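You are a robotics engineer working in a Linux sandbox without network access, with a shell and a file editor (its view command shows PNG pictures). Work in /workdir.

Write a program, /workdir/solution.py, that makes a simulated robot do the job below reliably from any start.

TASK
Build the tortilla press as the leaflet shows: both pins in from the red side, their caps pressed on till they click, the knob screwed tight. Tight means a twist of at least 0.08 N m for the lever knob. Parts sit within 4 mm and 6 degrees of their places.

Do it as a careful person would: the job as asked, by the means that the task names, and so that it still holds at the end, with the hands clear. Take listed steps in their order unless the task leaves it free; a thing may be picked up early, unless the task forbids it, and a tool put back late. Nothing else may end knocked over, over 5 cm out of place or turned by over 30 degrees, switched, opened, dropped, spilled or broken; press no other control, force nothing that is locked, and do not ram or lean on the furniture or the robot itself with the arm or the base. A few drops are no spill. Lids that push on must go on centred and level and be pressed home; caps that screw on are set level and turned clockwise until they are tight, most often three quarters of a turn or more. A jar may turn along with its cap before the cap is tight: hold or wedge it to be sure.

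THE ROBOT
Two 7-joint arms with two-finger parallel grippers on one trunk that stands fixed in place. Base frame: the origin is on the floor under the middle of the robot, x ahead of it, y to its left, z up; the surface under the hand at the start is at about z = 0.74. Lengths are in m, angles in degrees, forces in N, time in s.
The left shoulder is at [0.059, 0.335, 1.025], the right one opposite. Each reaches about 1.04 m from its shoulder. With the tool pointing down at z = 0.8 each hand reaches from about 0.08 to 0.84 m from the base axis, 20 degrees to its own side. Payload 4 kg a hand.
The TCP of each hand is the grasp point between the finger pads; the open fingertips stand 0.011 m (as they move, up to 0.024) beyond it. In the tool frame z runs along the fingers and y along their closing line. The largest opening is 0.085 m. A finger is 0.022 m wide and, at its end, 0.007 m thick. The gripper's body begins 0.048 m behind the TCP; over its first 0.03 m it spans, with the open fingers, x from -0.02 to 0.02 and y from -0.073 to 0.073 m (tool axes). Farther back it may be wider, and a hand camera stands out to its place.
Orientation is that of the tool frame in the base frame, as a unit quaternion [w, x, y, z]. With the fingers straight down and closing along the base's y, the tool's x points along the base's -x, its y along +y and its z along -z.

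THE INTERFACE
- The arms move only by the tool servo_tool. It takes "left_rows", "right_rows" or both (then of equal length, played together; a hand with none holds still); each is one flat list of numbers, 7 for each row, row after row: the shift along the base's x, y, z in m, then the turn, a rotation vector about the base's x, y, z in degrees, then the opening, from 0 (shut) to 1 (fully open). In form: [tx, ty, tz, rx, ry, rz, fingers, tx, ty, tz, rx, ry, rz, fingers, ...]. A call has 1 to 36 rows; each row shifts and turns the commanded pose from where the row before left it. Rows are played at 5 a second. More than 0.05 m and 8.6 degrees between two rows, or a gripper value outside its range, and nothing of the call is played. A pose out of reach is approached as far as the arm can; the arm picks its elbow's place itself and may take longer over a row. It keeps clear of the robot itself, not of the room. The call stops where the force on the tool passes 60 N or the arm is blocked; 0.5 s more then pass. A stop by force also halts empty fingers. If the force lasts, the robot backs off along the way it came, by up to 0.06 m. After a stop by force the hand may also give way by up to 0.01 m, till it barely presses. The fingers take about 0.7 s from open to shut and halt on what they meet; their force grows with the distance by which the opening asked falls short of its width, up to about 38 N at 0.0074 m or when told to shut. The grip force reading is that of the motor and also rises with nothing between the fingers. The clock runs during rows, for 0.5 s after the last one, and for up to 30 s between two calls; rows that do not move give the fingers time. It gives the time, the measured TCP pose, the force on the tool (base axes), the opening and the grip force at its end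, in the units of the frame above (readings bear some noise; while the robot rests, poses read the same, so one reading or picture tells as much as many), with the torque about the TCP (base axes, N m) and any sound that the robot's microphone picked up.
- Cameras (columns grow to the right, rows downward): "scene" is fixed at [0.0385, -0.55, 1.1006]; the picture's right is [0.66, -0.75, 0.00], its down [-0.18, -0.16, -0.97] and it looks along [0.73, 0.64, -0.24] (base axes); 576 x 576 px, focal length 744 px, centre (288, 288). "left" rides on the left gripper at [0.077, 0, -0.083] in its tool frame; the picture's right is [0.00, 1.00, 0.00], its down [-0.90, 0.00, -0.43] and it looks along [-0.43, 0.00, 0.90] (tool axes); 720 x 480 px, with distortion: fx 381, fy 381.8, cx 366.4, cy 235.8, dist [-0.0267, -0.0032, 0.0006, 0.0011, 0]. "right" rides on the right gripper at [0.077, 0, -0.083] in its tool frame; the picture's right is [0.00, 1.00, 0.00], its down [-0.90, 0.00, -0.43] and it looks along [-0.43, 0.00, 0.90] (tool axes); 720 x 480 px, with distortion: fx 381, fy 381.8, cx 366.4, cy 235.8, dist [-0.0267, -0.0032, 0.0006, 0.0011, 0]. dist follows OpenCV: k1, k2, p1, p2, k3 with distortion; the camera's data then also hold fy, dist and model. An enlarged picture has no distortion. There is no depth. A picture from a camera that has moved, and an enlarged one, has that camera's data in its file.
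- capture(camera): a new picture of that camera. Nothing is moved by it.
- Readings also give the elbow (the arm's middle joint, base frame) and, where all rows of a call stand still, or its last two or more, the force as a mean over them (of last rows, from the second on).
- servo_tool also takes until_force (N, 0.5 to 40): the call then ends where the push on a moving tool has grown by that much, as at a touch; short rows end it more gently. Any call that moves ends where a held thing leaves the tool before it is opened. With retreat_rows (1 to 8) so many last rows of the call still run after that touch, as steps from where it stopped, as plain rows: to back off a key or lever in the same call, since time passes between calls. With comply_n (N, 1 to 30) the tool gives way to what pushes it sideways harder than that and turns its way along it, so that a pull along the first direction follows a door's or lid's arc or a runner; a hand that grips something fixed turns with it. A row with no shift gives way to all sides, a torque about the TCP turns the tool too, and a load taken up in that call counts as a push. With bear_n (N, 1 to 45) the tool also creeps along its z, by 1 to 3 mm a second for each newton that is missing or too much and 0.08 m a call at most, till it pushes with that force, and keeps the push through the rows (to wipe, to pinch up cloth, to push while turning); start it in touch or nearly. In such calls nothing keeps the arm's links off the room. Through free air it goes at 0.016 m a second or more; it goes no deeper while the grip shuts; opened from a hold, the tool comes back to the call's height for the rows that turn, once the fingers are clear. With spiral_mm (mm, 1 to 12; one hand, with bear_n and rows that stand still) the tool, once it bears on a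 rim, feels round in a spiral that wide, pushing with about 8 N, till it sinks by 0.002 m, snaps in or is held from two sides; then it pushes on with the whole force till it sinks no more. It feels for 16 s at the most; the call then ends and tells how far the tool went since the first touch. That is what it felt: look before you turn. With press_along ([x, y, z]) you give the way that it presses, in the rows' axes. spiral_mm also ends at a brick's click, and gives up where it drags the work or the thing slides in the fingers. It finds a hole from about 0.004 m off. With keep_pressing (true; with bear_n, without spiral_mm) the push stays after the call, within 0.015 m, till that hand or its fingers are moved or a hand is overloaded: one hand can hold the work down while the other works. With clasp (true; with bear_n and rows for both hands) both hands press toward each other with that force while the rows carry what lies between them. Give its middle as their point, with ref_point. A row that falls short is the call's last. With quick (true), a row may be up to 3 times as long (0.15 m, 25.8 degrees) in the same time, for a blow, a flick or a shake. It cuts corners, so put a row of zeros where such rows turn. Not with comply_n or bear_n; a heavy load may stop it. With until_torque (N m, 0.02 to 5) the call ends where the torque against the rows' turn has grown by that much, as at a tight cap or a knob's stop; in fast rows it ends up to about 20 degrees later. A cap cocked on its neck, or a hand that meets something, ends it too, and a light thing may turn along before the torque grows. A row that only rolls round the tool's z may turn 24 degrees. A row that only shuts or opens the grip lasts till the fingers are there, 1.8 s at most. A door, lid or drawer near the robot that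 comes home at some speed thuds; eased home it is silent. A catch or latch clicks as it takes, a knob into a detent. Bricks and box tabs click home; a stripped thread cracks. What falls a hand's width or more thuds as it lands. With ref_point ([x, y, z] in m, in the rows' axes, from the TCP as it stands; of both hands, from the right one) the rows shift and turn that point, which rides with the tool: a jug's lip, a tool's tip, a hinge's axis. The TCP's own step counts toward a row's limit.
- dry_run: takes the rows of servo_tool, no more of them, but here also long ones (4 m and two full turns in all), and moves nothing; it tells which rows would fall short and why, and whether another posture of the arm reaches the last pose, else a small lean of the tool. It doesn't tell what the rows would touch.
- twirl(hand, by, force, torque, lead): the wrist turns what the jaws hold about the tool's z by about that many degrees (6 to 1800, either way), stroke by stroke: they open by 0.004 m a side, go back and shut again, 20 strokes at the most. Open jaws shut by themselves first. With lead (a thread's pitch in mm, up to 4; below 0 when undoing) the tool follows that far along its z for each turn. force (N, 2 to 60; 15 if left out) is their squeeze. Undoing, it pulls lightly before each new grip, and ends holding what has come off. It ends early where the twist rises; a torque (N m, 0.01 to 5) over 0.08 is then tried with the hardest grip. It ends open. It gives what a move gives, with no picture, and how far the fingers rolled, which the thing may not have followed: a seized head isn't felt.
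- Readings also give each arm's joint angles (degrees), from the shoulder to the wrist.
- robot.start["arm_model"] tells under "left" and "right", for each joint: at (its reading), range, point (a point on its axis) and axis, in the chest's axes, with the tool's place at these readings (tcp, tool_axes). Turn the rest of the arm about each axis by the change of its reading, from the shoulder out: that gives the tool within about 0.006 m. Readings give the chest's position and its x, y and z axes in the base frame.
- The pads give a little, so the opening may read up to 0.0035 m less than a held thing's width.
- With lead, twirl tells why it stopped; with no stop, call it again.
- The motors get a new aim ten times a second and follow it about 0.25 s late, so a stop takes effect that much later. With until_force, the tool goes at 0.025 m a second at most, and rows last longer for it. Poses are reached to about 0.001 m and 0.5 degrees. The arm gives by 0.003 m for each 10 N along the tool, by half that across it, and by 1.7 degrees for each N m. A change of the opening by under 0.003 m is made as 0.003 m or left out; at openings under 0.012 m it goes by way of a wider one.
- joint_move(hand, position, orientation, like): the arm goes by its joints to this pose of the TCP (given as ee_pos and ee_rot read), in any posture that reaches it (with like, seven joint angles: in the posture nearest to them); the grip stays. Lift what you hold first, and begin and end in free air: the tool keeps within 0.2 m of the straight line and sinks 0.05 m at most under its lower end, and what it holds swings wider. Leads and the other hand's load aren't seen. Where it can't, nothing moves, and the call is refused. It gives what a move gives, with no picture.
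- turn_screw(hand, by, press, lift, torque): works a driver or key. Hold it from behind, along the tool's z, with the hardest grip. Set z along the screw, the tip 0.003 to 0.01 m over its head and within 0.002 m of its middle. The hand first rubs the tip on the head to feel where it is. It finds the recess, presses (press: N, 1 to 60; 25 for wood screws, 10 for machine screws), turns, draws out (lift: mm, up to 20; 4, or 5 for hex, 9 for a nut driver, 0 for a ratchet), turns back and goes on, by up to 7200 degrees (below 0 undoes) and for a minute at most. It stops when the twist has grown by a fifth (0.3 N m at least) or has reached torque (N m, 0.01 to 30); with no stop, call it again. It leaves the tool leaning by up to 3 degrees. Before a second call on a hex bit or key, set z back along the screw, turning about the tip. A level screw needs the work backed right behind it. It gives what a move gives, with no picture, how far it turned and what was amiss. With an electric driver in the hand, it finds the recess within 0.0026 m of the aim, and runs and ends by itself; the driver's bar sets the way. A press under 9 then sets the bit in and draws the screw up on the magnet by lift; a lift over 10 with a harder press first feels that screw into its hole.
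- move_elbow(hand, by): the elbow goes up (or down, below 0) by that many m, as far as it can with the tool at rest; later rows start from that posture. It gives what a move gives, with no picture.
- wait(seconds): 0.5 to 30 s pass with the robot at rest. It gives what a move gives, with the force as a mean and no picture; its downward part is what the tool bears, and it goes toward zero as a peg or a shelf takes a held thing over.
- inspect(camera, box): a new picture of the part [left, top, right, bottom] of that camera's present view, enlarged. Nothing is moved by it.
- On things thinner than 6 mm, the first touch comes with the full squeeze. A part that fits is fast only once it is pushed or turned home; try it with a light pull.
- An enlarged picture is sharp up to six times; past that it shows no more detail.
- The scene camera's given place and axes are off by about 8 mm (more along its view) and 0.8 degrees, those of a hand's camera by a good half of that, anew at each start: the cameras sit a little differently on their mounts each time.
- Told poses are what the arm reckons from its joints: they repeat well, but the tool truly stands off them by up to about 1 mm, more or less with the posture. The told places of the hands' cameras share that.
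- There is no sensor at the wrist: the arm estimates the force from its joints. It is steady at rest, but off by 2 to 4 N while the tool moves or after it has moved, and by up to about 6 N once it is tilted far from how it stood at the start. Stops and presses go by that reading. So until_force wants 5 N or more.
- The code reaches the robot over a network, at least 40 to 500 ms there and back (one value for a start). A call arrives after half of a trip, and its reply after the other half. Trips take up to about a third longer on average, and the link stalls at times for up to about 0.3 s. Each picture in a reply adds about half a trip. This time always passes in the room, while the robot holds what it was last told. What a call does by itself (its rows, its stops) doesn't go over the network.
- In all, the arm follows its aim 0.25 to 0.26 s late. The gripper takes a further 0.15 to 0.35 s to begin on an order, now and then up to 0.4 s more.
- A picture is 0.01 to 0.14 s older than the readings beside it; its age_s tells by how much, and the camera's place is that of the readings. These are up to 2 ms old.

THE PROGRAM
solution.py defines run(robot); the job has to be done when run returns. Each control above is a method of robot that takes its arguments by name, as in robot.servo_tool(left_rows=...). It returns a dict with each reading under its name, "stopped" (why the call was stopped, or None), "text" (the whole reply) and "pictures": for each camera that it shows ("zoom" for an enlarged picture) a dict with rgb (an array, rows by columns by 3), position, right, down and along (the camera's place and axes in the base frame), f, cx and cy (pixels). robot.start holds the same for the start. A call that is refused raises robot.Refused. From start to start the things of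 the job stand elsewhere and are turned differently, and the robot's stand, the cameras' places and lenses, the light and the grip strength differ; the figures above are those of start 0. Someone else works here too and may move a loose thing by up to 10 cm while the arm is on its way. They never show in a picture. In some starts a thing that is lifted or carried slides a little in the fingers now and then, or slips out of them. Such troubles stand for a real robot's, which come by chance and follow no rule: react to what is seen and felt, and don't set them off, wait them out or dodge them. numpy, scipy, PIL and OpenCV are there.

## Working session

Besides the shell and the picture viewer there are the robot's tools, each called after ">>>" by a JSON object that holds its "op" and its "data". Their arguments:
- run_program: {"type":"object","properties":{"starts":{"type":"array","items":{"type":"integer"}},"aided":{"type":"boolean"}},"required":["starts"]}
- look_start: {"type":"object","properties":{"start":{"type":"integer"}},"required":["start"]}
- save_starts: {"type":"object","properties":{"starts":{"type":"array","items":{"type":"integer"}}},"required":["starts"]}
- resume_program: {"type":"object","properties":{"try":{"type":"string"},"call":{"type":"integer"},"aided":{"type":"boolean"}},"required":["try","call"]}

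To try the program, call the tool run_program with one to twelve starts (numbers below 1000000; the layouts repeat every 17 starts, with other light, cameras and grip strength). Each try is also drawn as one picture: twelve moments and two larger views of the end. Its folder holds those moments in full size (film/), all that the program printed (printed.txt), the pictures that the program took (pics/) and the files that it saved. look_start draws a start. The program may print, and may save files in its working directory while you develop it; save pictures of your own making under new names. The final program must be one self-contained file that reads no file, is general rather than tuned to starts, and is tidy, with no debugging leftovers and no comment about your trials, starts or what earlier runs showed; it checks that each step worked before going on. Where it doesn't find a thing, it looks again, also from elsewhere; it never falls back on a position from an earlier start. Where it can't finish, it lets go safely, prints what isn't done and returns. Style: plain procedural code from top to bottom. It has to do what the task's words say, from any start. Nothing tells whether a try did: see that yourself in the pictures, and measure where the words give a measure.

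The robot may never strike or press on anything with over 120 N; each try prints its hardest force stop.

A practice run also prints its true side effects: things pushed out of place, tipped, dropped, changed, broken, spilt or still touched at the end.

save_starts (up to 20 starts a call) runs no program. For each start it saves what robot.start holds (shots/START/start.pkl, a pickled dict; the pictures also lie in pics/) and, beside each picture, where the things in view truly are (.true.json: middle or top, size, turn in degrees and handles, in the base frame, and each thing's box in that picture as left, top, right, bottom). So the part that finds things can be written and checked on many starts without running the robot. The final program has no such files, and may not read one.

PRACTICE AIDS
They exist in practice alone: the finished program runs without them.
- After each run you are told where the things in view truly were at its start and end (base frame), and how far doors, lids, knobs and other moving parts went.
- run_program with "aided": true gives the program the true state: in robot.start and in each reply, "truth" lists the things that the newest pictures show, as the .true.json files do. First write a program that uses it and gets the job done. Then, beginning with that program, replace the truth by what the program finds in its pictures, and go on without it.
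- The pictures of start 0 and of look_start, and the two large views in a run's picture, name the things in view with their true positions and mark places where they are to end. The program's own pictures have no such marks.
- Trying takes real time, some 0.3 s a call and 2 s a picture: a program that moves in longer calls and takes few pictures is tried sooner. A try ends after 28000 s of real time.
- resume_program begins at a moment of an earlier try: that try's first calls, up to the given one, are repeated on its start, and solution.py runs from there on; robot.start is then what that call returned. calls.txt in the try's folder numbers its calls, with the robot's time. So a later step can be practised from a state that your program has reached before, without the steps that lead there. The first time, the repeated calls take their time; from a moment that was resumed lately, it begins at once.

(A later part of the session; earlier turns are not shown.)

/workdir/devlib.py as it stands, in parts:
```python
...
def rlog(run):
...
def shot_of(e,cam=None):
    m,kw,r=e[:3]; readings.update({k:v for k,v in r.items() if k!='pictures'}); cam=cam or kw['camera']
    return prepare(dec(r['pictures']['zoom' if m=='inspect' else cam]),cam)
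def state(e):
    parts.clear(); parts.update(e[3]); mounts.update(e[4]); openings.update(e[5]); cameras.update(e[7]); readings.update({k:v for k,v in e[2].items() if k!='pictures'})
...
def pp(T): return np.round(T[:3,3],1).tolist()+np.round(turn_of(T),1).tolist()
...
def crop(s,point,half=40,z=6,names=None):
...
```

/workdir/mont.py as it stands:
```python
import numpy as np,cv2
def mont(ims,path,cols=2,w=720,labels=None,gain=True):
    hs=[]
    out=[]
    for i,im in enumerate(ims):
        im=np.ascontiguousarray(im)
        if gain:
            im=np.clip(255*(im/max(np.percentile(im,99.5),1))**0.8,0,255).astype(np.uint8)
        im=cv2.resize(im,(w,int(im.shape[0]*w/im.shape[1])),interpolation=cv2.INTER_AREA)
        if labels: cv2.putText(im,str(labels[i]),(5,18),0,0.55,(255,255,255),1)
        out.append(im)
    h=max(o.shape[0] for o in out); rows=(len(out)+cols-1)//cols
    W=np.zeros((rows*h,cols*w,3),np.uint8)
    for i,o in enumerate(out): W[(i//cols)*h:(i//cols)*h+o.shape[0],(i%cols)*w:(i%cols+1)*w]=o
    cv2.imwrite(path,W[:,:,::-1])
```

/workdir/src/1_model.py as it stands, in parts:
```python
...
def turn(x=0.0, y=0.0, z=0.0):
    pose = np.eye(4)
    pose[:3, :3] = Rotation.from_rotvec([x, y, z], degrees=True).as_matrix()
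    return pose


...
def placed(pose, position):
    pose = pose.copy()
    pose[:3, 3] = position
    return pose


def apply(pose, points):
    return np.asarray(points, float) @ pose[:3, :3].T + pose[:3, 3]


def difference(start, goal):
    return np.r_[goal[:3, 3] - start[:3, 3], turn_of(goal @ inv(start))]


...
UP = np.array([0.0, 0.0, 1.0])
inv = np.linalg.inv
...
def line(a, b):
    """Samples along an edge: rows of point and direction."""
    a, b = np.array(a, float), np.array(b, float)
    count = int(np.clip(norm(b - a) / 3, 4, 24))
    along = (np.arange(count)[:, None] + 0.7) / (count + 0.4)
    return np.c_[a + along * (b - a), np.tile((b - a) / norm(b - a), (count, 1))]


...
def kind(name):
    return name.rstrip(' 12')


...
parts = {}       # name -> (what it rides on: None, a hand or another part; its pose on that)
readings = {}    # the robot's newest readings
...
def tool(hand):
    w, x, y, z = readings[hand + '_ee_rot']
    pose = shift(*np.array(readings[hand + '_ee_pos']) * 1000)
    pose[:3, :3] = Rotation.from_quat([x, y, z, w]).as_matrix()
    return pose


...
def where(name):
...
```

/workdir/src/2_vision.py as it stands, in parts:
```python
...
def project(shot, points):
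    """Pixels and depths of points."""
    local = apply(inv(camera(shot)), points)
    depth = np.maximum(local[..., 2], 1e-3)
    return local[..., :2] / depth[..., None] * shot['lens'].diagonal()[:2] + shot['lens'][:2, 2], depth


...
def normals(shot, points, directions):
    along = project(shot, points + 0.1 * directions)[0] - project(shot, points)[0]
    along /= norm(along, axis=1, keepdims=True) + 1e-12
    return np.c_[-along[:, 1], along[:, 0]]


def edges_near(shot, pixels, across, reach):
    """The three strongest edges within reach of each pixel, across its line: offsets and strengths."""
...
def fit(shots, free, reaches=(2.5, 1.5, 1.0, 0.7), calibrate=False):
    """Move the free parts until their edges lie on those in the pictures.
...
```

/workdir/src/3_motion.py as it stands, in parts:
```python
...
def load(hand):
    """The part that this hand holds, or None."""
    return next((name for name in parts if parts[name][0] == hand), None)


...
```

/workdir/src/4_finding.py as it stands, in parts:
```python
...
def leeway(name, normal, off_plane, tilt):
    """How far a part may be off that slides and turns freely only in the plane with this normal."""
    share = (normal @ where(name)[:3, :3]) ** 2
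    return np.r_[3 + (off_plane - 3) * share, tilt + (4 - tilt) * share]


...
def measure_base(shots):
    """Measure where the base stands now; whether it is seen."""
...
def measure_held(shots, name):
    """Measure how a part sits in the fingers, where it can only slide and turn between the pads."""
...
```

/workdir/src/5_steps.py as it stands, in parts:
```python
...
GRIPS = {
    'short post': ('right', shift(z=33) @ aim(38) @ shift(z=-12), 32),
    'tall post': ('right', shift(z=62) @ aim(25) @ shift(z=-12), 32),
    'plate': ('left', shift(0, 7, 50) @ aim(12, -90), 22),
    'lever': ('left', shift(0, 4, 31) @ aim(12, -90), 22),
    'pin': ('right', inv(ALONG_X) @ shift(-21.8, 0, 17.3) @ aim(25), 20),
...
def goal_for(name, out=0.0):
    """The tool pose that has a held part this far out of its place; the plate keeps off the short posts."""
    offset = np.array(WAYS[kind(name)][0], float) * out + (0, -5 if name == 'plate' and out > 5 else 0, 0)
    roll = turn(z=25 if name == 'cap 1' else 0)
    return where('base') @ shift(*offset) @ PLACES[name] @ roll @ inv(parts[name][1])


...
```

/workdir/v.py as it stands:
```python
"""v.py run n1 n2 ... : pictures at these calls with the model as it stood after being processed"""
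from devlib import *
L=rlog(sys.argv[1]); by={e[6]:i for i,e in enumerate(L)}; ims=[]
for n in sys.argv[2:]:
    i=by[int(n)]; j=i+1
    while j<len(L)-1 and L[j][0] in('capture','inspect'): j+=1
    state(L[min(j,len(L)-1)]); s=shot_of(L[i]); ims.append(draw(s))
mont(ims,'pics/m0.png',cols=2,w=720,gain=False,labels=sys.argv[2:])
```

View /workdir/pics/m0.png

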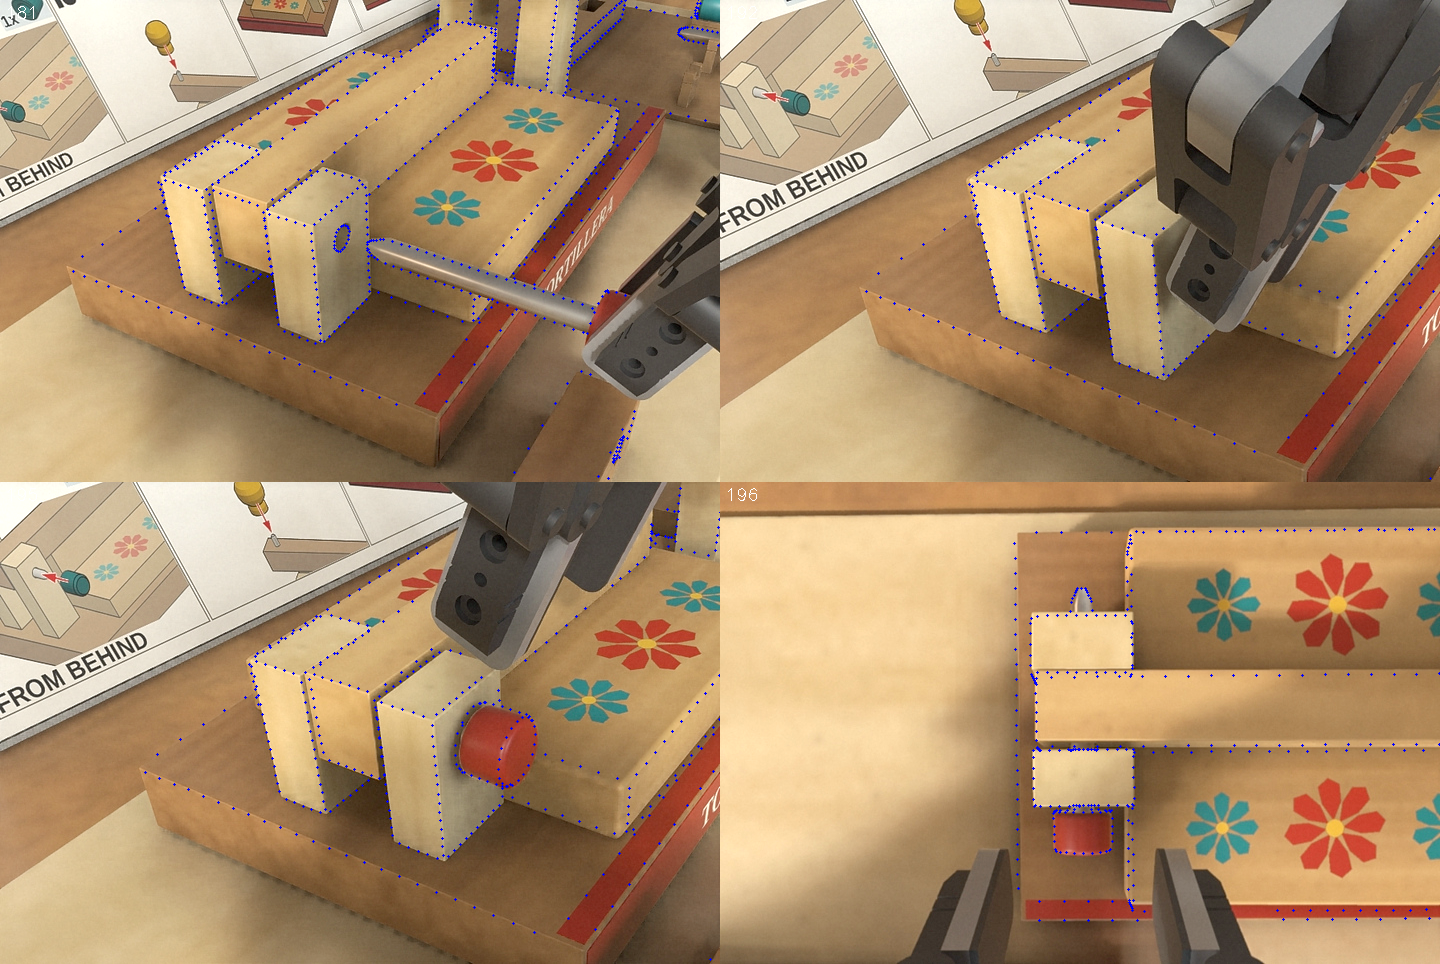

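```bash
cd /workdir && cat > t_trk.py <<'E'
from devlib import *
L=rlog(sys.argv[1]); hand='right'; lo,hi=int(sys.argv[2]),int(sys.argv[3])
c=None; q0=None
for e in L:
    m,kw,r=e[:3]; readings.update({k:v for k,v in r.items() if k!='pictures'})
    q=np.array(r[hand+'_joint angles'])
    if m=='start' or (m=='joint_move' and kw['hand']==hand):
        c=tool(hand) if m=='start' else placed(tool(hand),np.array(kw['position'])*1000)
        if m!='start':
            w,x,y,z=kw['orientation']; c[:3,:3]=Rotation.from_quat([x,y,z,w]).as_matrix()
    elif m=='servo_tool' and hand+'_rows' in kw:
        rows=np.array(kw[hand+'_rows']).reshape(-1,7)
        for row in rows: c=placed(turn(*row[3:6])@c,c[:3,3]+row[:3]*1000)
        if r['stopped']:
            if lo<=e[6]<=hi: print(r['text'].split('\n')[0][:250] if 'stopped' in r['text'].split('\n')[0] else [l for l in r['text'].split('\n') if 'stopped' in l])
            c=tool(hand)
        if lo<=e[6]<=hi: print(e[6],len(rows),'cmd',np.round(rows[:,:3].sum(0)*1000,1),'err',np.round(difference(c,tool(hand)),1),'dq',np.round(q-q0,1))
    q0=q
E
python t_trk.py 016_start3 34 125
```

```text
35 3 cmd [  0.4  -0.2 -69.5] err [-0.3 -0.3  0.  -0.2  0.1  0.1] dq [ 1.3  6.7  2.6  3.3 -0.4 -9.4 -2.5]
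37 1 cmd [  0.1  -0.2 -12.1] err [ 0.4 -0.1  0.7 -0.1  0.3  0.1] dq [ 0.3  1.2  0.5  0.3 -0.2 -1.5 -0.4]
38 8 cmd [ -0.7  -0.2 -38.6] err [-0.4  0.8  0.6 -0.1  0.   0.1] dq [ 2.   4.4  2.8  1.5 -1.1 -5.7 -1.5]
40 1 cmd [0. 0. 0.] err [-0.5  0.6  0.5 -0.2  0.   0.1] dq [0. 0. 0. 0. 0. 0. 0.]
41 3 cmd [ 0.  0. 24.] err [ 0.1  0.1  0.4 -0.2  0.   0.1] dq [-0.7 -2.7 -1.  -0.5  0.4  3.   1. ]
42 15 cmd [  4.5 298.4  16.3] err [ 0.3 -0.2 -0.4  0.  -0.3 -0.1] dq [ 19.8  19.7   5.6 -49.6  -7.5  38.8 -13.8]
49 1 cmd [-0.6 -1.  -4.9] err [ 0.2  0.2 -0.5  0.1  0.1  0.2] dq [ 0.8 -0.5  0.6  3.2  0.7 -3.7 -0.4]
50 2 cmd [-0.1 -0.4 -5.6] err [ 0.7 -0.1 -0.1  0.  -0.  -0. ] dq [ 0.5  0.6  0.8  0.2  0.2 -0.5 -1.2]
53 1 cmd [-0.6  0.2 -4.2] err [ 0.   0.1 -0.1  0.   0.1 -0.1] dq [ 0.3  0.1  0.2  1.1  0.  -1.4 -0.6]
54 1 cmd [ 0.7 -0.2 -3.5] err [-0.  -0.  -0.2 -0.   0.  -0. ] dq [ 0.1  0.2  0.2  0.4  0.2 -0.8 -0.1]
["stopped in row 3 (right hand): the force on the tool changed by as much as was asked; the commanded pose now lies on the row's line, as far along as the tool got"]
55 4 cmd [  0.1   0.1 -19.3] err [0. 0. 0. 0. 0. 0.] dq [-0.2  0.3 -0.1 -0.4 -0.1  0.1  0. ]
["stopped in row 3 (right hand): the force on the tool changed by as much as was asked; the commanded pose now lies on the row's line, as far along as the tool got"]
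56 4 cmd [ -1.2  -0.2 -17.1] err [ 0.  0.  0. -0. -0. -0.] dq [ 0.4 -0.1  0.4  0.6  0.1 -0.6 -0.5]
57 3 cmd [-0.5  0.  19.8] err [-0.1 -0.4  0.3  0.3  0.1  0.1] dq [-0.6 -1.7 -0.9 -0.6 -0.2  2.1  1.5]
58 6 cmd [ 0.1  0.4 -0.3] err [ 0.5 -0.2  0.3  0.1  0.5  0.2] dq [-0.1  0.4 -0.1 -1.2  0.   1.1  0.3]
62 1 cmd [-0.1 -0.1 -3.8] err [-0.5 -1.   0.6  0.   0.2  0. ] dq [-0.2  0.  -0.3  0.3 -0.2 -0.2  0.2]
63 2 cmd [ 1.1  0.8 -6.4] err [ 0.1 -0.2  0.3  0.2  0.4 -0.2] dq [-0.6  0.8 -0.5 -1.  -0.4  0.3  0.2]
66 1 cmd [-0.7 -0.5 -3.3] err [-0.5  0.   1.1 -0.   0.1 -0.3] dq [ 0.2  0.   0.1  0.6  0.1 -0.6 -0.2]
67 1 cmd [ 0.6 -0.2 -4.3] err [ 0.2 -0.4  1.3  0.   0.4  0.2] dq [-0.6  0.1 -0.7  0.1 -0.3 -0.6  0.8]
68 4 cmd [ -0.6   0.4 -19.8] err [-0.1 -0.5  2.3 -0.2  0.3  0.1] dq [ 0.8  1.7  1.1  0.3  0.2 -1.2 -1.9]
69 1 cmd [0. 0. 0.] err [-0.2 -0.2 -0.  -0.2  0.3  0.1] dq [ 0.   0.2  0.   0.   0.  -0.2 -0.1]
70 3 cmd [-7.6 -0.2 44.3] err [ 0.  -0.6  0.6 -0.2  0.3  0.1] dq [ 0.5 -4.2 -0.3  0.7  0.2  3.2  1.5]
73 12 cmd [  58.5 -297.3    3.8] err [ 0.2 -0.8  0.9  0.1  0.1 -0.2] dq [-27.4 -15.7 -11.3  32.5   2.7 -26.2  22.1]
75 1 cmd [ -0.1   0.4 -12.3] err [-0.1 -0.3  1.2  0.   0.1  0. ] dq [ 0.2  1.1  0.2  0.2  0.1 -1.   0.1]
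76 8 cmd [  0.3  -0.4 -38.3] err [-0.6 -1.5  0.1 -0.2  0.1  0.2] dq [ 0.5  3.7  1.2  1.  -0.4 -4.5 -1. ]
78 1 cmd [0. 0. 0.] err [-0.6 -1.4  0.8  0.1  0.5  0.2] dq [-0.6 -0.1 -0.8 -0.4  0.   0.6  0.3]
79 3 cmd [ 0.  0. 24.] err [-0.5 -1.2  0.5 -0.   0.6  0.1] dq [-0.3 -2.3 -0.7 -0.5  0.1  2.8  0.8]
80 17 cmd [-93.  299.3  16.9] err [-1.1 -1.1 -0.1 -0.1  0.4  0. ] dq [ 31.8  11.5  13.4 -26.9  -2.5  27.4 -25. ]
85 1 cmd [ 2.1 -0.4 -0.4] err [-1.4 -0.5  0.9 -0.1  0.2  0. ] dq [-1.8  0.2 -2.  -2.4 -0.9  2.5  2.4]
86 2 cmd [ 0.1 -0.7 -6.5] err [-0.8 -1.5 -0.  -0.   0.1  0.1] dq [-0.1  0.4  0.   0.6  0.  -1.  -0.2]
89 1 cmd [-0.1  0.8 -3.2] err [-0.9 -1.   0.6 -0.2  0.5 -0. ] dq [-0.4  0.5 -0.4 -1.4 -0.2  1.3  0.4]
90 1 cmd [ 0.1 -0.6 -4.1] err [-1.1 -1.3  0.8 -0.1  0.2  0. ] dq [ 0.5  0.   0.5  1.5  0.2 -1.9 -0.8]
["stopped in row 3 (right hand): the force on the tool changed by as much as was asked; the commanded pose now lies on the row's line, as far along as the tool got"]
91 4 cmd [  0.2   0.3 -19.7] err [ 0.  0.  0. -0. -0.  0.] dq [ 0.   0.4  0.1  0.2  0.  -0.5 -0.2]
92 3 cmd [  0.2   0.4 -13.8] err [ 0.1 -0.2  1.   0.3  0.2 -0.1] dq [-0.2  1.  -0.3  0.  -0.3 -0.9 -0.2]
93 1 cmd [0. 0. 0.] err [-0.1 -0.2 -0.3  0.3  0.3 -0.1] dq [ 0.   0.1  0.   0.   0.   0.  -0.1]
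94 4 cmd [-7.  -0.  44.7] err [-0.3  0.4  0.7  0.3  0.3 -0.1] dq [ 0.5 -4.  -0.2  0.   0.3  3.8  1.4]
97 14 cmd [  46.1 -378.5   28.4] err [-0.2 -0.5 -0.2 -0.1  0.1  0.2] dq [-43.1 -19.9 -19.6  28.2  -4.4 -10.9  40.9]
99 1 cmd [ -0.5   0.9 -10.5] err [-0.3 -0.4  0.3  0.2  0.   0. ] dq [ 0.1  0.7  0.1  0.8 -0.5 -1.6 -0.8]
100 8 cmd [  0.1  -0.1 -38.6] err [-0.4 -0.1 -0.4  0.   0.2 -0.1] dq [ 0.5  3.4  0.5  1.5  0.2 -4.5 -0.6]
102 1 cmd [0. 0. 0.] err [-0.4 -0.   0.1  0.   0.2 -0.1] dq [ 0.  -0.1  0.   0.   0.   0.   0. ]
103 3 cmd [ 0.  0. 24.] err [-0.6 -0.2  0.6  0.   0.2 -0.1] dq [-0.1 -2.1 -0.1 -1.1  0.1  3.2  0.2]
104 12 cmd [  5.1 182.8  15.1] err [-1.   0.1 -0.1 -0.2  0.3 -0. ] dq [ 19.    7.6   6.  -18.8   1.1  14.1 -16.3]
109 1 cmd [ 0.9 -1.3 -3. ] err [-0.8  0.3 -0.1  0.   0.4  0.1] dq [-0.6 -0.1 -0.6  0.8 -0.2 -1.3  0.7]
110 2 cmd [ 0.  -0.5 -5.9] err [-0.5 -0.8  0.8  0.1  0.5  0.2] dq [-0.1  0.3  0.   0.5  0.  -0.8  0. ]
113 1 cmd [-0.1  0.7 -5. ] err [-0.1  0.2 -0.   0.2  0.6  0.4] dq [ 0.2  0.6  0.1  0.   0.  -0.5 -0.1]
114 1 cmd [-0.5 -1.  -2.7] err [-0.8 -0.7  0.4 -0.1  0.2  0. ] dq [ 0.6 -0.1  0.7  1.   0.3 -1.  -1. ]
115 4 cmd [  0.7   0.9 -19.9] err [-0.3 -0.2  0.1 -0.1  0.2  0.2] dq [-0.6  1.6 -0.7  0.2 -0.3 -1.7  0.6]
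116 1 cmd [0. 0. 0.] err [-0.3 -0.2  0.2 -0.1  0.2  0.2] dq [0. 0. 0. 0. 0. 0. 0.]
117 4 cmd [-5.1 -0.2 45.9] err [-0.9 -0.2  0.4 -0.1  0.2  0.2] dq [ 0.2 -3.8  0.  -1.3  0.1  5.   0.6]
120 10 cmd [  54.5 -181.3    0.9] err [-0.3 -0.5  0.5  0.1  0.2 -0.1] dq [-20.9  -1.4  -6.4   2.3  -2.5  -3.5  18.2]
122 1 cmd [ -0.7   0.2 -11.7] err [-0.5 -0.3  0.7  0.2  0.3 -0.3] dq [ 0.1  0.7  0.   1.   0.  -1.7 -0.2]
123 8 cmd [  0.1  -0.2 -38.1] err [-0.9 -0.5 -0.2  0.2  0.2 -0.1] dq [ 0.   2.6  0.   2.7  0.2 -5.5  0.1]
125 1 cmd [0. 0. 0.] err [-0.9 -0.5 -0.   0.2  0.2 -0.1] dq [ 0.   0.  -0.1  0.   0.   0.   0.1]
```

```bash
cd /workdir && python v.py 016_start3 51 52 83 84
```

```text
(no output)
```

View /workdir/pics/m0.png

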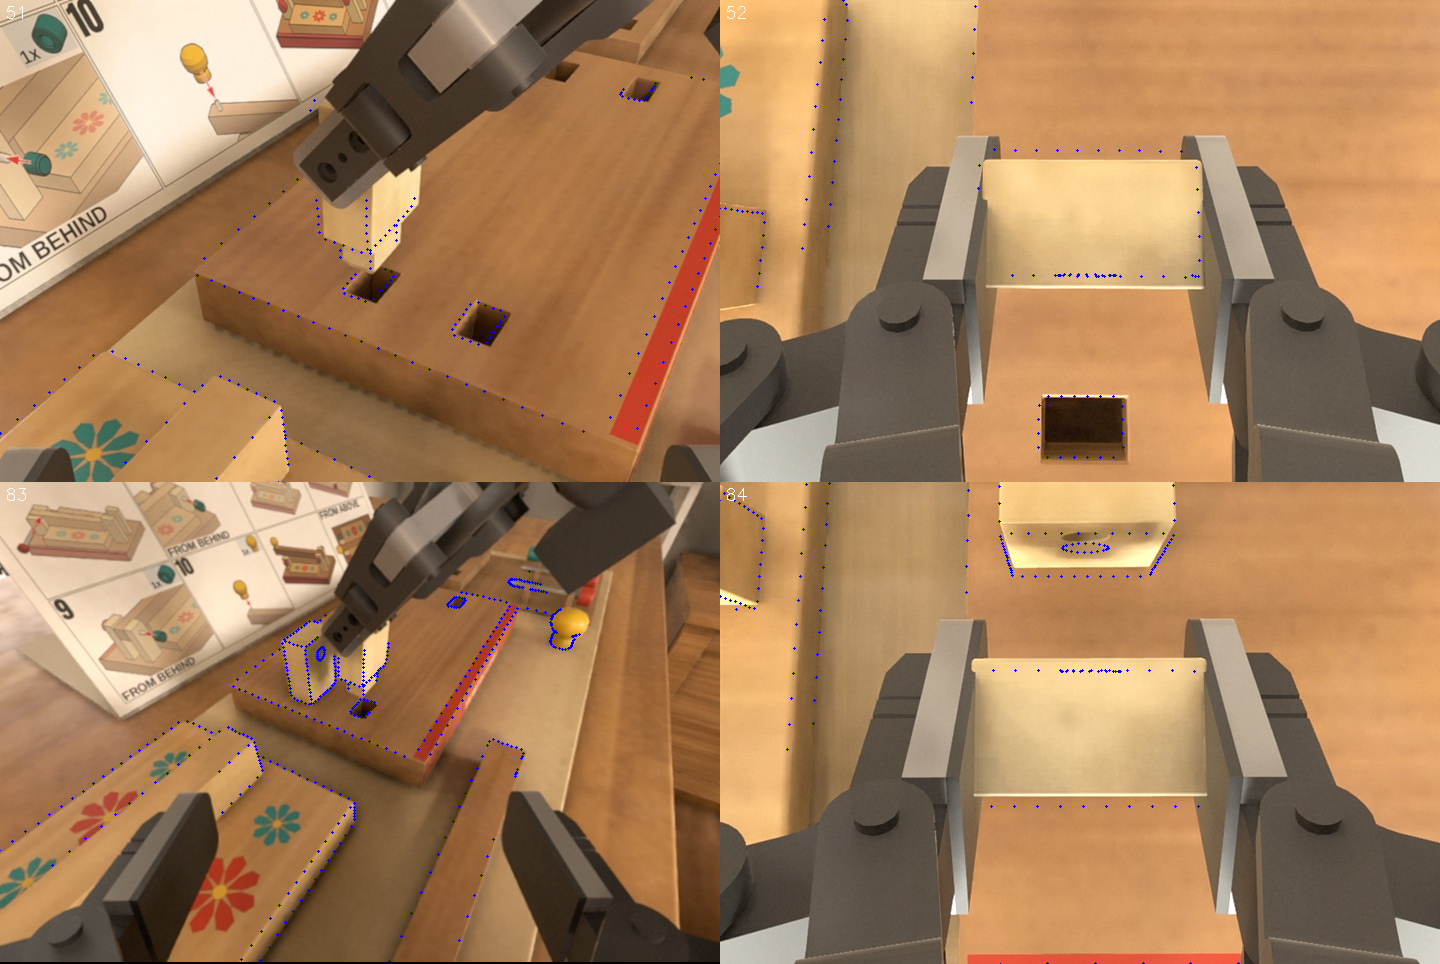

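```bash
cd /workdir && cat > t_j.py <<'E'
from devlib import *
for run in sys.argv[1:]:
    L=rlog(run)
    for i,e in enumerate(L[:-2]):
        f=L[i+1]
        if e[0] in('inspect','capture') and f[0] in('inspect','capture') and e[1]['camera']!=f[1]['camera']:
            state(e); hand=f[1]['camera']; name=load(hand)
            if not name or 'post' not in name or e[0]!='inspect': continue
            parts[name]=(hand,inv(GRIPS[kind(name)][1]))
            obs=shot_of(e); own=shot_of(f)
            measure_base([obs]); measure_held([own,obs],name); a=pp(GRIPS[kind(name)][1]@parts[name][1])
            fit([own,obs], {'base': [3, 3, 1.2, 0.15, 0.15, 1], name: leeway(name, tool(hand)[:3, 1], 0.7, 0.8)})
            print(run,e[6],name,a,'->',pp(GRIPS[kind(name)][1]@parts[name][1]),'base',pp(where('base'))[:3],'goal',pp(goal_for(name))[:3],'j',pp(obs['jitter'])[:3])
E
python t_j.py 016_start3 016_start2
```

```text
016_start3 51 short post 1 [-1.1, 0.4, 2.0, -0.2, 1.5, -0.4] -> [-1.3, 0.7, 1.4, -0.4, 1.9, -0.8] base [708.0, 62.1, 774.4] goal [721.3, 159.1, 815.2] j [-0.1, -0.6, 0.1]
016_start3 64 short post 1 [-0.8, 0.4, 1.5, -0.2, 1.7, -0.4] -> [-0.1, 0.4, 0.7, -0.1, 1.3, -0.4] base [708.9, 62.1, 773.8] goal [721.3, 159.6, 815.3] j [-0.4, -0.5, 0.8]
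016_start3 87 short post 2 [0.7, 0.1, -2.9, 0.1, -1.8, -0.2] -> [0.8, 0.1, -3.0, 0.2, -1.8, -0.2] base [708.9, 62.1, 774.1] goal [680.8, 160.0, 819.8] j [-0.3, -0.8, 0.6]
016_start3 111 tall post 1 [-0.2, 0.2, -0.0, -0.3, 0.0, -0.3] -> [-0.1, 0.2, 0.0, -0.3, 0.0, -0.4] base [708.6, 62.0, 774.0] goal [725.0, -36.6, 846.8] j [-0.2, -0.6, 0.6]
016_start3 134 tall post 2 [-0.1, -0.2, 1.2, -0.1, 0.4, -0.4] -> [-0.1, -0.3, 0.9, -0.2, 0.4, -0.5] base [708.4, 62.0, 773.9] goal [682.3, -36.2, 845.7] j [-0.3, -0.5, 0.1]
016_start2 51 short post 1 [-0.6, 0.0, -0.5, 0.1, 0.8, -0.1] -> [-0.4, 0.1, -0.5, 0.2, 0.7, -0.2] base [710.4, 70.3, 773.6] goal [724.1, 168.3, 816.4] j [-0.4, -0.2, 0.2]
016_start2 75 short post 2 [-1.3, 0.0, -1.0, 0.0, 1.2, -0.1] -> [-1.2, 0.1, -0.7, 0.0, 1.1, -0.1] base [710.3, 70.4, 774.0] goal [682.3, 168.4, 816.9] j [-0.4, -0.3, 0.2]
016_start2 101 tall post 1 [0.6, 0.2, 1.4, -0.4, -0.1, -0.4] -> [0.6, 0.1, 1.7, -0.5, 0.0, -0.4] base [710.9, 70.0, 774.4] goal [726.1, -28.7, 845.6] j [-0.5, -0.5, 0.1]
016_start2 124 tall post 2 [-0.4, 0.3, -0.2, 0.2, 0.2, -0.5] -> [-0.4, 0.3, -0.2, 0.2, 0.2, -0.6] base [710.5, 70.0, 774.2] goal [684.6, -28.2, 847.2] j [-0.3, -0.3, -0.2]
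```

```bash
cd /workdir && python - <<'E'
from devlib import *
ims=[]
for run,n in (('016_start3',51),('016_start3',87),('016_start3',111),('016_start2',51),('016_start2',75),('016_start2',124)):
    L=rlog(run); by={e[6]:e for e in L}; e,f=by[n],by[n+1]
    state(e); hand='right'; name=load(hand)
    parts[name]=(hand,inv(GRIPS[kind(name)][1]))
    obs=shot_of(e); own=shot_of(f)
    measure_base([obs]); measure_held([own,obs],name)
    fit([own,obs], {'base': [3, 3, 1.2, 0.15, 0.15, 1], name: leeway(name, tool(hand)[:3, 1], 0.7, 0.8)})
    ims.append(crop(obs,apply(where(name),(0,0,3)),half=75,z=4))
mont(ims,'pics/m0.png',cols=3,w=600,gain=False)
E
```

```text
(no output)
```

View /workdir/pics/m0.png

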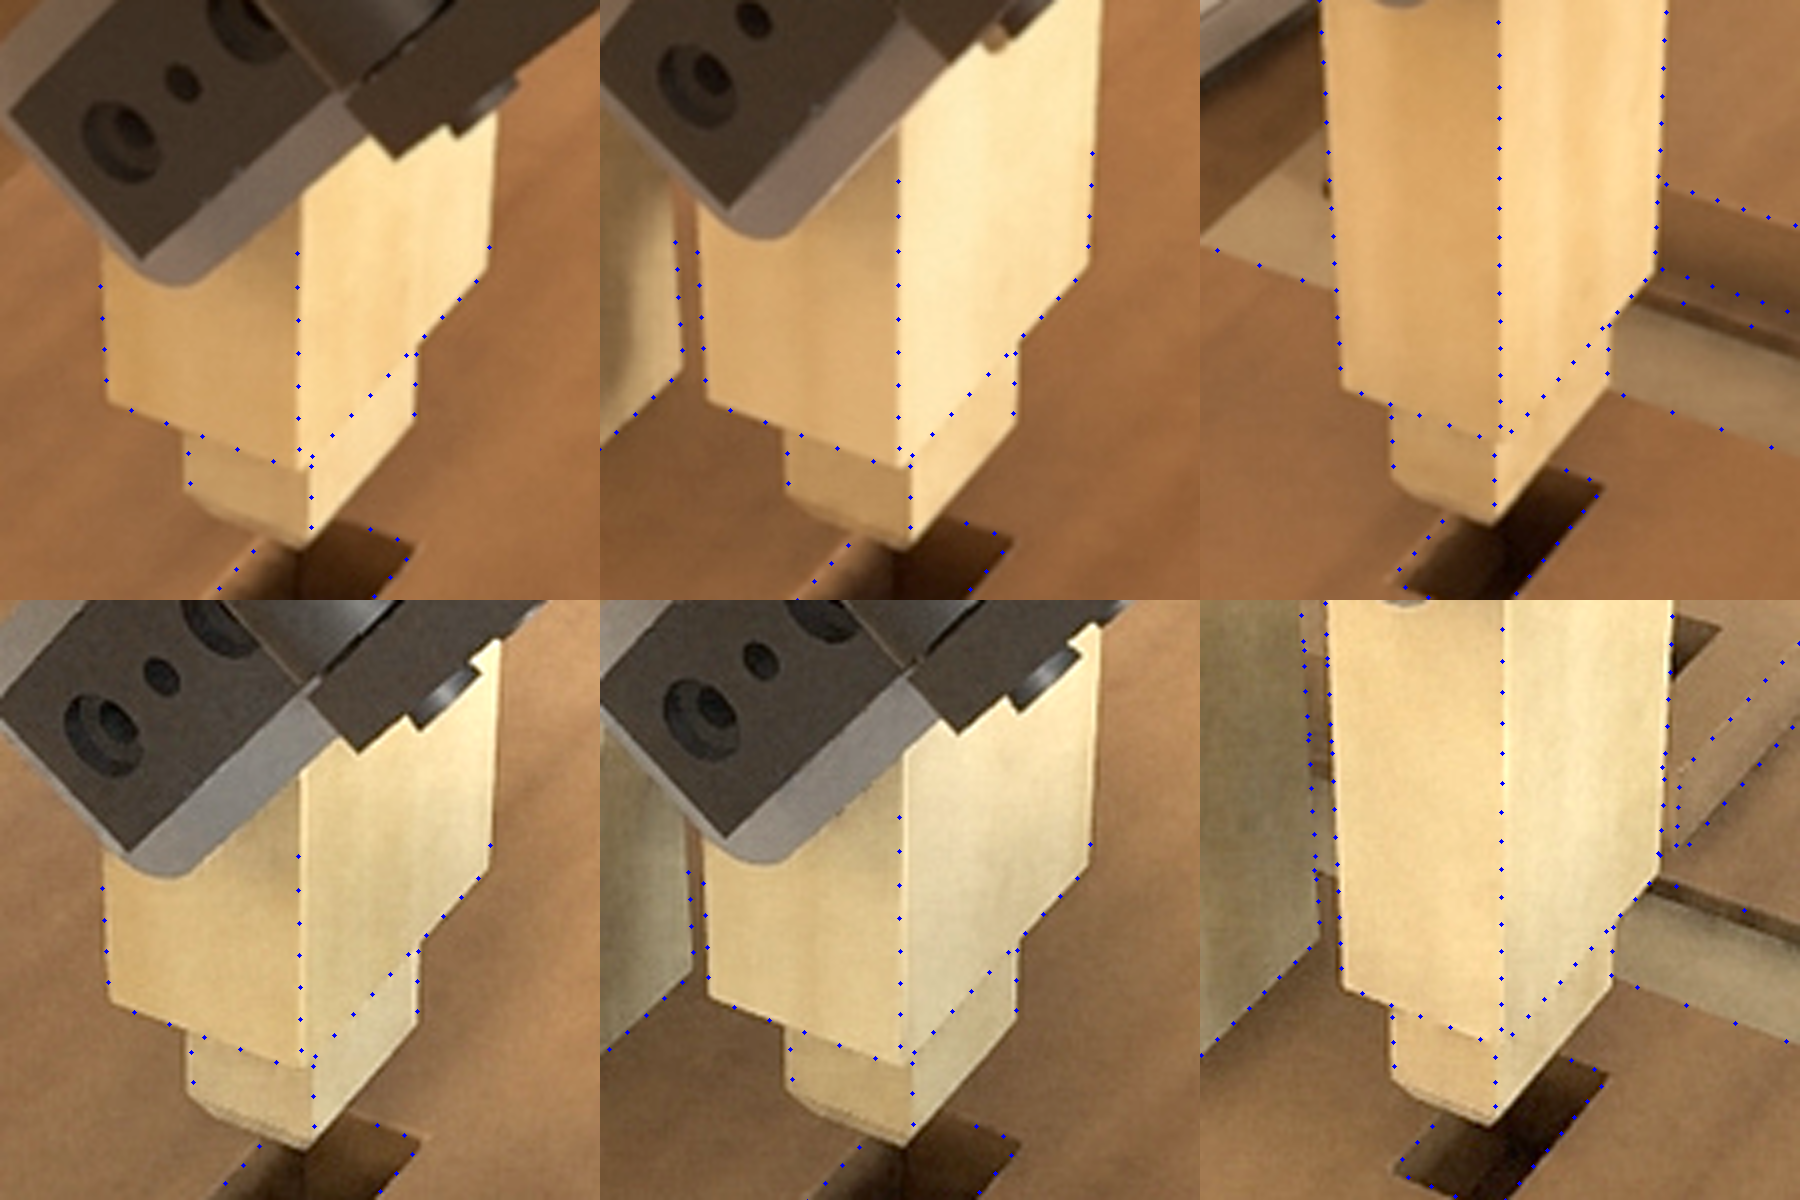

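```bash
cd /workdir && cat > t_t.py <<'E'
from devlib import *
data=[]
for run,n in (('016_start3',51),('016_start3',87),('016_start3',111),('016_start3',134),('016_start2',51),('016_start2',75),('016_start2',101),('016_start2',124)):
    L=rlog(run); by={e[6]:e for e in L}; e,f=by[n],by[n+1]
    state(e); hand='right'; name=load(hand)
    parts[name]=(hand,inv(GRIPS[kind(name)][1]))
    obs=shot_of(e); own=shot_of(f)
    measure_base([obs]); measure_held([own,obs],name)
    fit([own,obs], {'base': [3, 3, 1.2, 0.15, 0.15, 1], name: leeway(name, tool(hand)[:3, 1], 0.7, 0.8)})
    P=where(name); t=9 if 'short' in name else 12
    out=[]
    for z,c,seg in ((-14,0,'x'),(-16,1.5,'y')):
        a,b=((-6+c,-t+c+1,z),(-6+c,t-c-1,z)) if seg=='x' else ((-5+c,t-c,z),(5-c,t-c,z))
        E=line(a,b); pts=apply(P,E[:,:3]); d=E[:,3:]@P[:3,:3].T
        px,dep=project(obs,pts); ac=normals(obs,pts,d); ac*=np.sign(ac[:,1:]); pm=obs['lens'][0,0]/dep
        o,s=edges_near(obs,px,ac,3*pm); out.append(np.round(np.median(o[:,0]/pm),2))
        out.append(np.round(((project(obs,pts-UP)[0]-px)*ac).sum(1).mean()/pm.mean(),2))
    print(run,n,name,out)
E
python t_t.py
```

```text
016_start3 51 short post 1 [np.float64(-0.57), np.float64(0.51), np.float64(-0.71), np.float64(0.72)]
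016_start3 87 short post 2 [np.float64(-0.26), np.float64(0.51), np.float64(-0.25), np.float64(0.72)]
016_start3 111 tall post 1 [np.float64(-0.1), np.float64(0.48), np.float64(0.1), np.float64(0.69)]
016_start3 134 tall post 2 [np.float64(0.28), np.float64(0.48), np.float64(0.24), np.float64(0.68)]
016_start2 51 short post 1 [np.float64(-0.41), np.float64(0.51), np.float64(0.04), np.float64(0.71)]
016_start2 75 short post 2 [np.float64(-0.49), np.float64(0.52), np.float64(-0.06), np.float64(0.72)]
016_start2 101 tall post 1 [np.float64(-0.18), np.float64(0.49), np.float64(0.03), np.float64(0.69)]
016_start2 124 tall post 2 [np.float64(-0.12), np.float64(0.49), np.float64(0.18), np.float64(0.68)]
```

```bash
cd /workdir && for s in 2 3; do awk '/== mount plate/{f=1} /== mount pin 1/{f=0} f' runs/016_start$s/dev.txt | cut -c1-110 | grep -v "inspect\|capture"; done
```

```text
== mount plate after call 132
  [133] 224s l [614.2, 102.6, 909.5] F[1.8, -1.5, -1.4] w42.5
  [134] 230s l [726.2, 315.7, 908.6] F[1.2, -0.5, 0.1] w42.5 q[-18, 66, -57, 38, 38, 88, 78]
  [135] 231s l [725.2, 316.7, 848.2] F[0.8, -0.2, -0.6] w42.5
    settle plate 0.97 at [724.7, 308.6, 747.9, 0.1, 0.1, -0.1]
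  [137] 233s l [724.5, 316.7, 836.2] F[-0.5, 1.6, 0.3] w42.5
  [138] 235s l [725.0, 315.4, 796.9] F[0.5, 1.0, -3.1] w42.5
    feel left 1.0
    settle plate 1.0 at [725.3, 308.8, 747.5, 0.2, 0.0, -0.1]
  [140] 238s l [724.9, 315.7, 797.4] F[-1.0, 0.8, -0.6] w22.0
  [141] 239s l [724.8, 315.0, 821.1] F[0.1, 0.9, -5.1] w22.0
  [142] 244s r [420.7, -499.4, 1000.2] F[2.2, -1.2, 2.0] w47.7 q[-14, 0, 26, 124, -32, 36, 63]
  [143] 248s l [710.3, 78.3, 911.0] F[1.4, 1.3, -3.2] w22.0 q[4, 66, -52, 34, 36, 85, 59]
  [144] 249s r [421.1, -499.3, 999.9] F[2.4, -1.3, 2.2] w85.3
  [145] 255s r [625.4, -32.8, 1000.1] F[2.4, -0.3, 2.5] w85.3 q[-22, 46, -45, 114, 51, -32, 0]
  [146] 257s r [624.0, -32.1, 887.9] F[1.2, -1.0, 3.1] w85.3
    settle base 0.94 at [710.3, 68.9, 774.0, -0.0, -0.0, -0.1]
    settle base 0.95 at [710.4, 68.9, 773.9, -0.0, 0.0, -0.1]
    settle plate 0.89 inhand [0.7, 1.9, 0.7, -0.3, -0.1, 0.1]
  [150] 260s l [709.8, 74.1, 905.2] F[1.5, 1.8, -3.8] w22.0
  [151] 262s l [709.9, 74.0, 859.9] F[-0.8, 3.0, -4.5] w22.0
    settle base 0.94 at [710.4, 69.1, 774.0, -0.0, 0.0, -0.0]
    settle plate 0.91 inhand [0.9, 1.8, 0.6, -0.3, -0.0, -0.0]
  [154] 265s l [710.1, 75.5, 857.0] F[-2.1, 1.2, -3.6] w22.0
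  [155] 266s l [709.1, 73.7, 851.4] F[0.9, 1.2, -2.0] w22.0
  [156] 268s l [709.9, 75.1, 830.6] F[1.0, 2.0, -4.2] w22.0
    feel left 0.7
  [157] 269s l [709.3, 79.4, 827.7] F[2.1, -0.5, -2.5] w22.0
    feel left 0.7
  [158] 270s l [709.6, 79.5, 823.6] F[0.7, 2.1, 0.5] w22.0
    feel left 1.6
  [159] 271s l [709.7, 79.2, 822.8] F[1.0, 0.7, -0.7] w38.4
  [160] 273s l [709.1, 81.0, 869.7] F[1.1, 0.3, -0.3] w38.4
    settle base 0.92 at [710.1, 69.0, 773.9, -0.0, 0.0, 0.2]
    settle base 0.91 at [710.1, 69.0, 773.9, -0.0, 0.0, 0.2]
    settle plate 0.9 off [-0.1, -0.8, 0.5, -0.2, 0.4, 0.1]
== mount plate after call 142
  [143] 203s l [611.9, 92.8, 909.0] F[-2.7, 3.3, 1.0] w41.6
  [144] 209s l [722.0, 309.8, 909.0] F[-0.5, -0.7, -0.3] w41.6 q[-18, 64, -54, 40, 35, 86, 77]
  [145] 210s l [722.3, 310.0, 847.9] F[0.4, -1.4, -0.4] w41.6
    settle plate 0.91 at [722.9, 301.6, 747.9, -0.1, -0.0, 0.3]
  [147] 211s l [723.5, 308.5, 836.2] F[-1.1, 0.3, 1.3] w41.6
  [148] 213s l [721.5, 307.8, 797.2] F[0.1, 1.8, 1.2] w41.6
    feel left 1.7
    settle plate 0.99 at [722.6, 301.6, 747.1, 0.1, 0.1, 0.2]
  [150] 216s l [721.8, 307.8, 797.6] F[0.0, -0.1, 1.6] w22.1
  [151] 217s l [721.5, 307.7, 821.5] F[-0.7, -0.2, -5.8] w22.1
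  [152] 221s r [420.2, -499.7, 1000.4] F[0.5, -1.5, -0.4] w47.5 q[-16, 0, 24, 124, -33, 37, 64]
  [153] 225s l [709.4, 69.7, 911.0] F[-0.5, -1.3, -2.7] w22.1 q[6, 66, -51, 32, 35, 86, 60]
  [154] 226s r [420.2, -499.7, 1000.3] F[0.5, -1.2, -0.1] w85.1
  [155] 232s r [623.7, -39.9, 1000.6] F[2.2, -1.8, 0.4] w85.1 q[-21, 44, -41, 115, 54, -36, -4]
  [156] 234s r [622.7, -40.2, 887.3] F[1.2, -2.4, 1.2] w85.1
    settle base 0.99 at [708.7, 61.3, 773.9, -0.0, -0.0, 0.1]
    settle base 0.99 at [708.8, 61.2, 773.9, -0.0, -0.0, 0.2]
    settle plate 0.92 inhand [0.7, 2.0, -0.2, -0.1, 0.7, -0.0]
  [160] 236s l [708.1, 66.6, 906.6] F[1.7, -0.2, -2.8] w22.1
  [161] 238s l [707.8, 66.4, 860.0] F[-2.0, -0.3, -1.4] w22.1
    settle base 0.96 at [708.6, 61.2, 773.9, -0.0, 0.0, 0.2]
    settle plate 0.83 inhand [1.0, 1.8, -0.7, -0.1, 0.4, 0.0]
  [164] 240s l [707.1, 66.3, 857.5] F[0.7, 0.8, -2.8] w22.1
  [165] 241s l [707.5, 66.5, 854.2] F[-0.8, 1.6, -3.1] w22.1
  [166] 242s l [707.6, 66.8, 832.5] F[-0.6, 0.2, -3.2] w22.1
    feel left 0.4
  [167] 243s l [708.0, 71.6, 829.1] F[-0.8, -0.2, -3.0] w22.1
    feel left 0.9
  [168] 244s l [707.3, 71.1, 823.9] F[1.1, 0.3, -1.8] w22.1
    feel left 0.5
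  [169] 245s l [707.3, 70.9, 824.4] F[0.1, 0.4, 1.0] w38.3
  [170] 247s l [706.9, 73.4, 870.8] F[0.5, 0.1, -0.5] w38.3
    settle base 0.88 at [708.6, 61.3, 773.8, -0.0, -0.0, 0.3]
    settle base 0.88 at [708.6, 61.3, 773.8, -0.0, -0.0, 0.3]
    settle plate 0.85 off [-0.6, -1.5, -0.2, -0.2, 0.4, -0.1]
```

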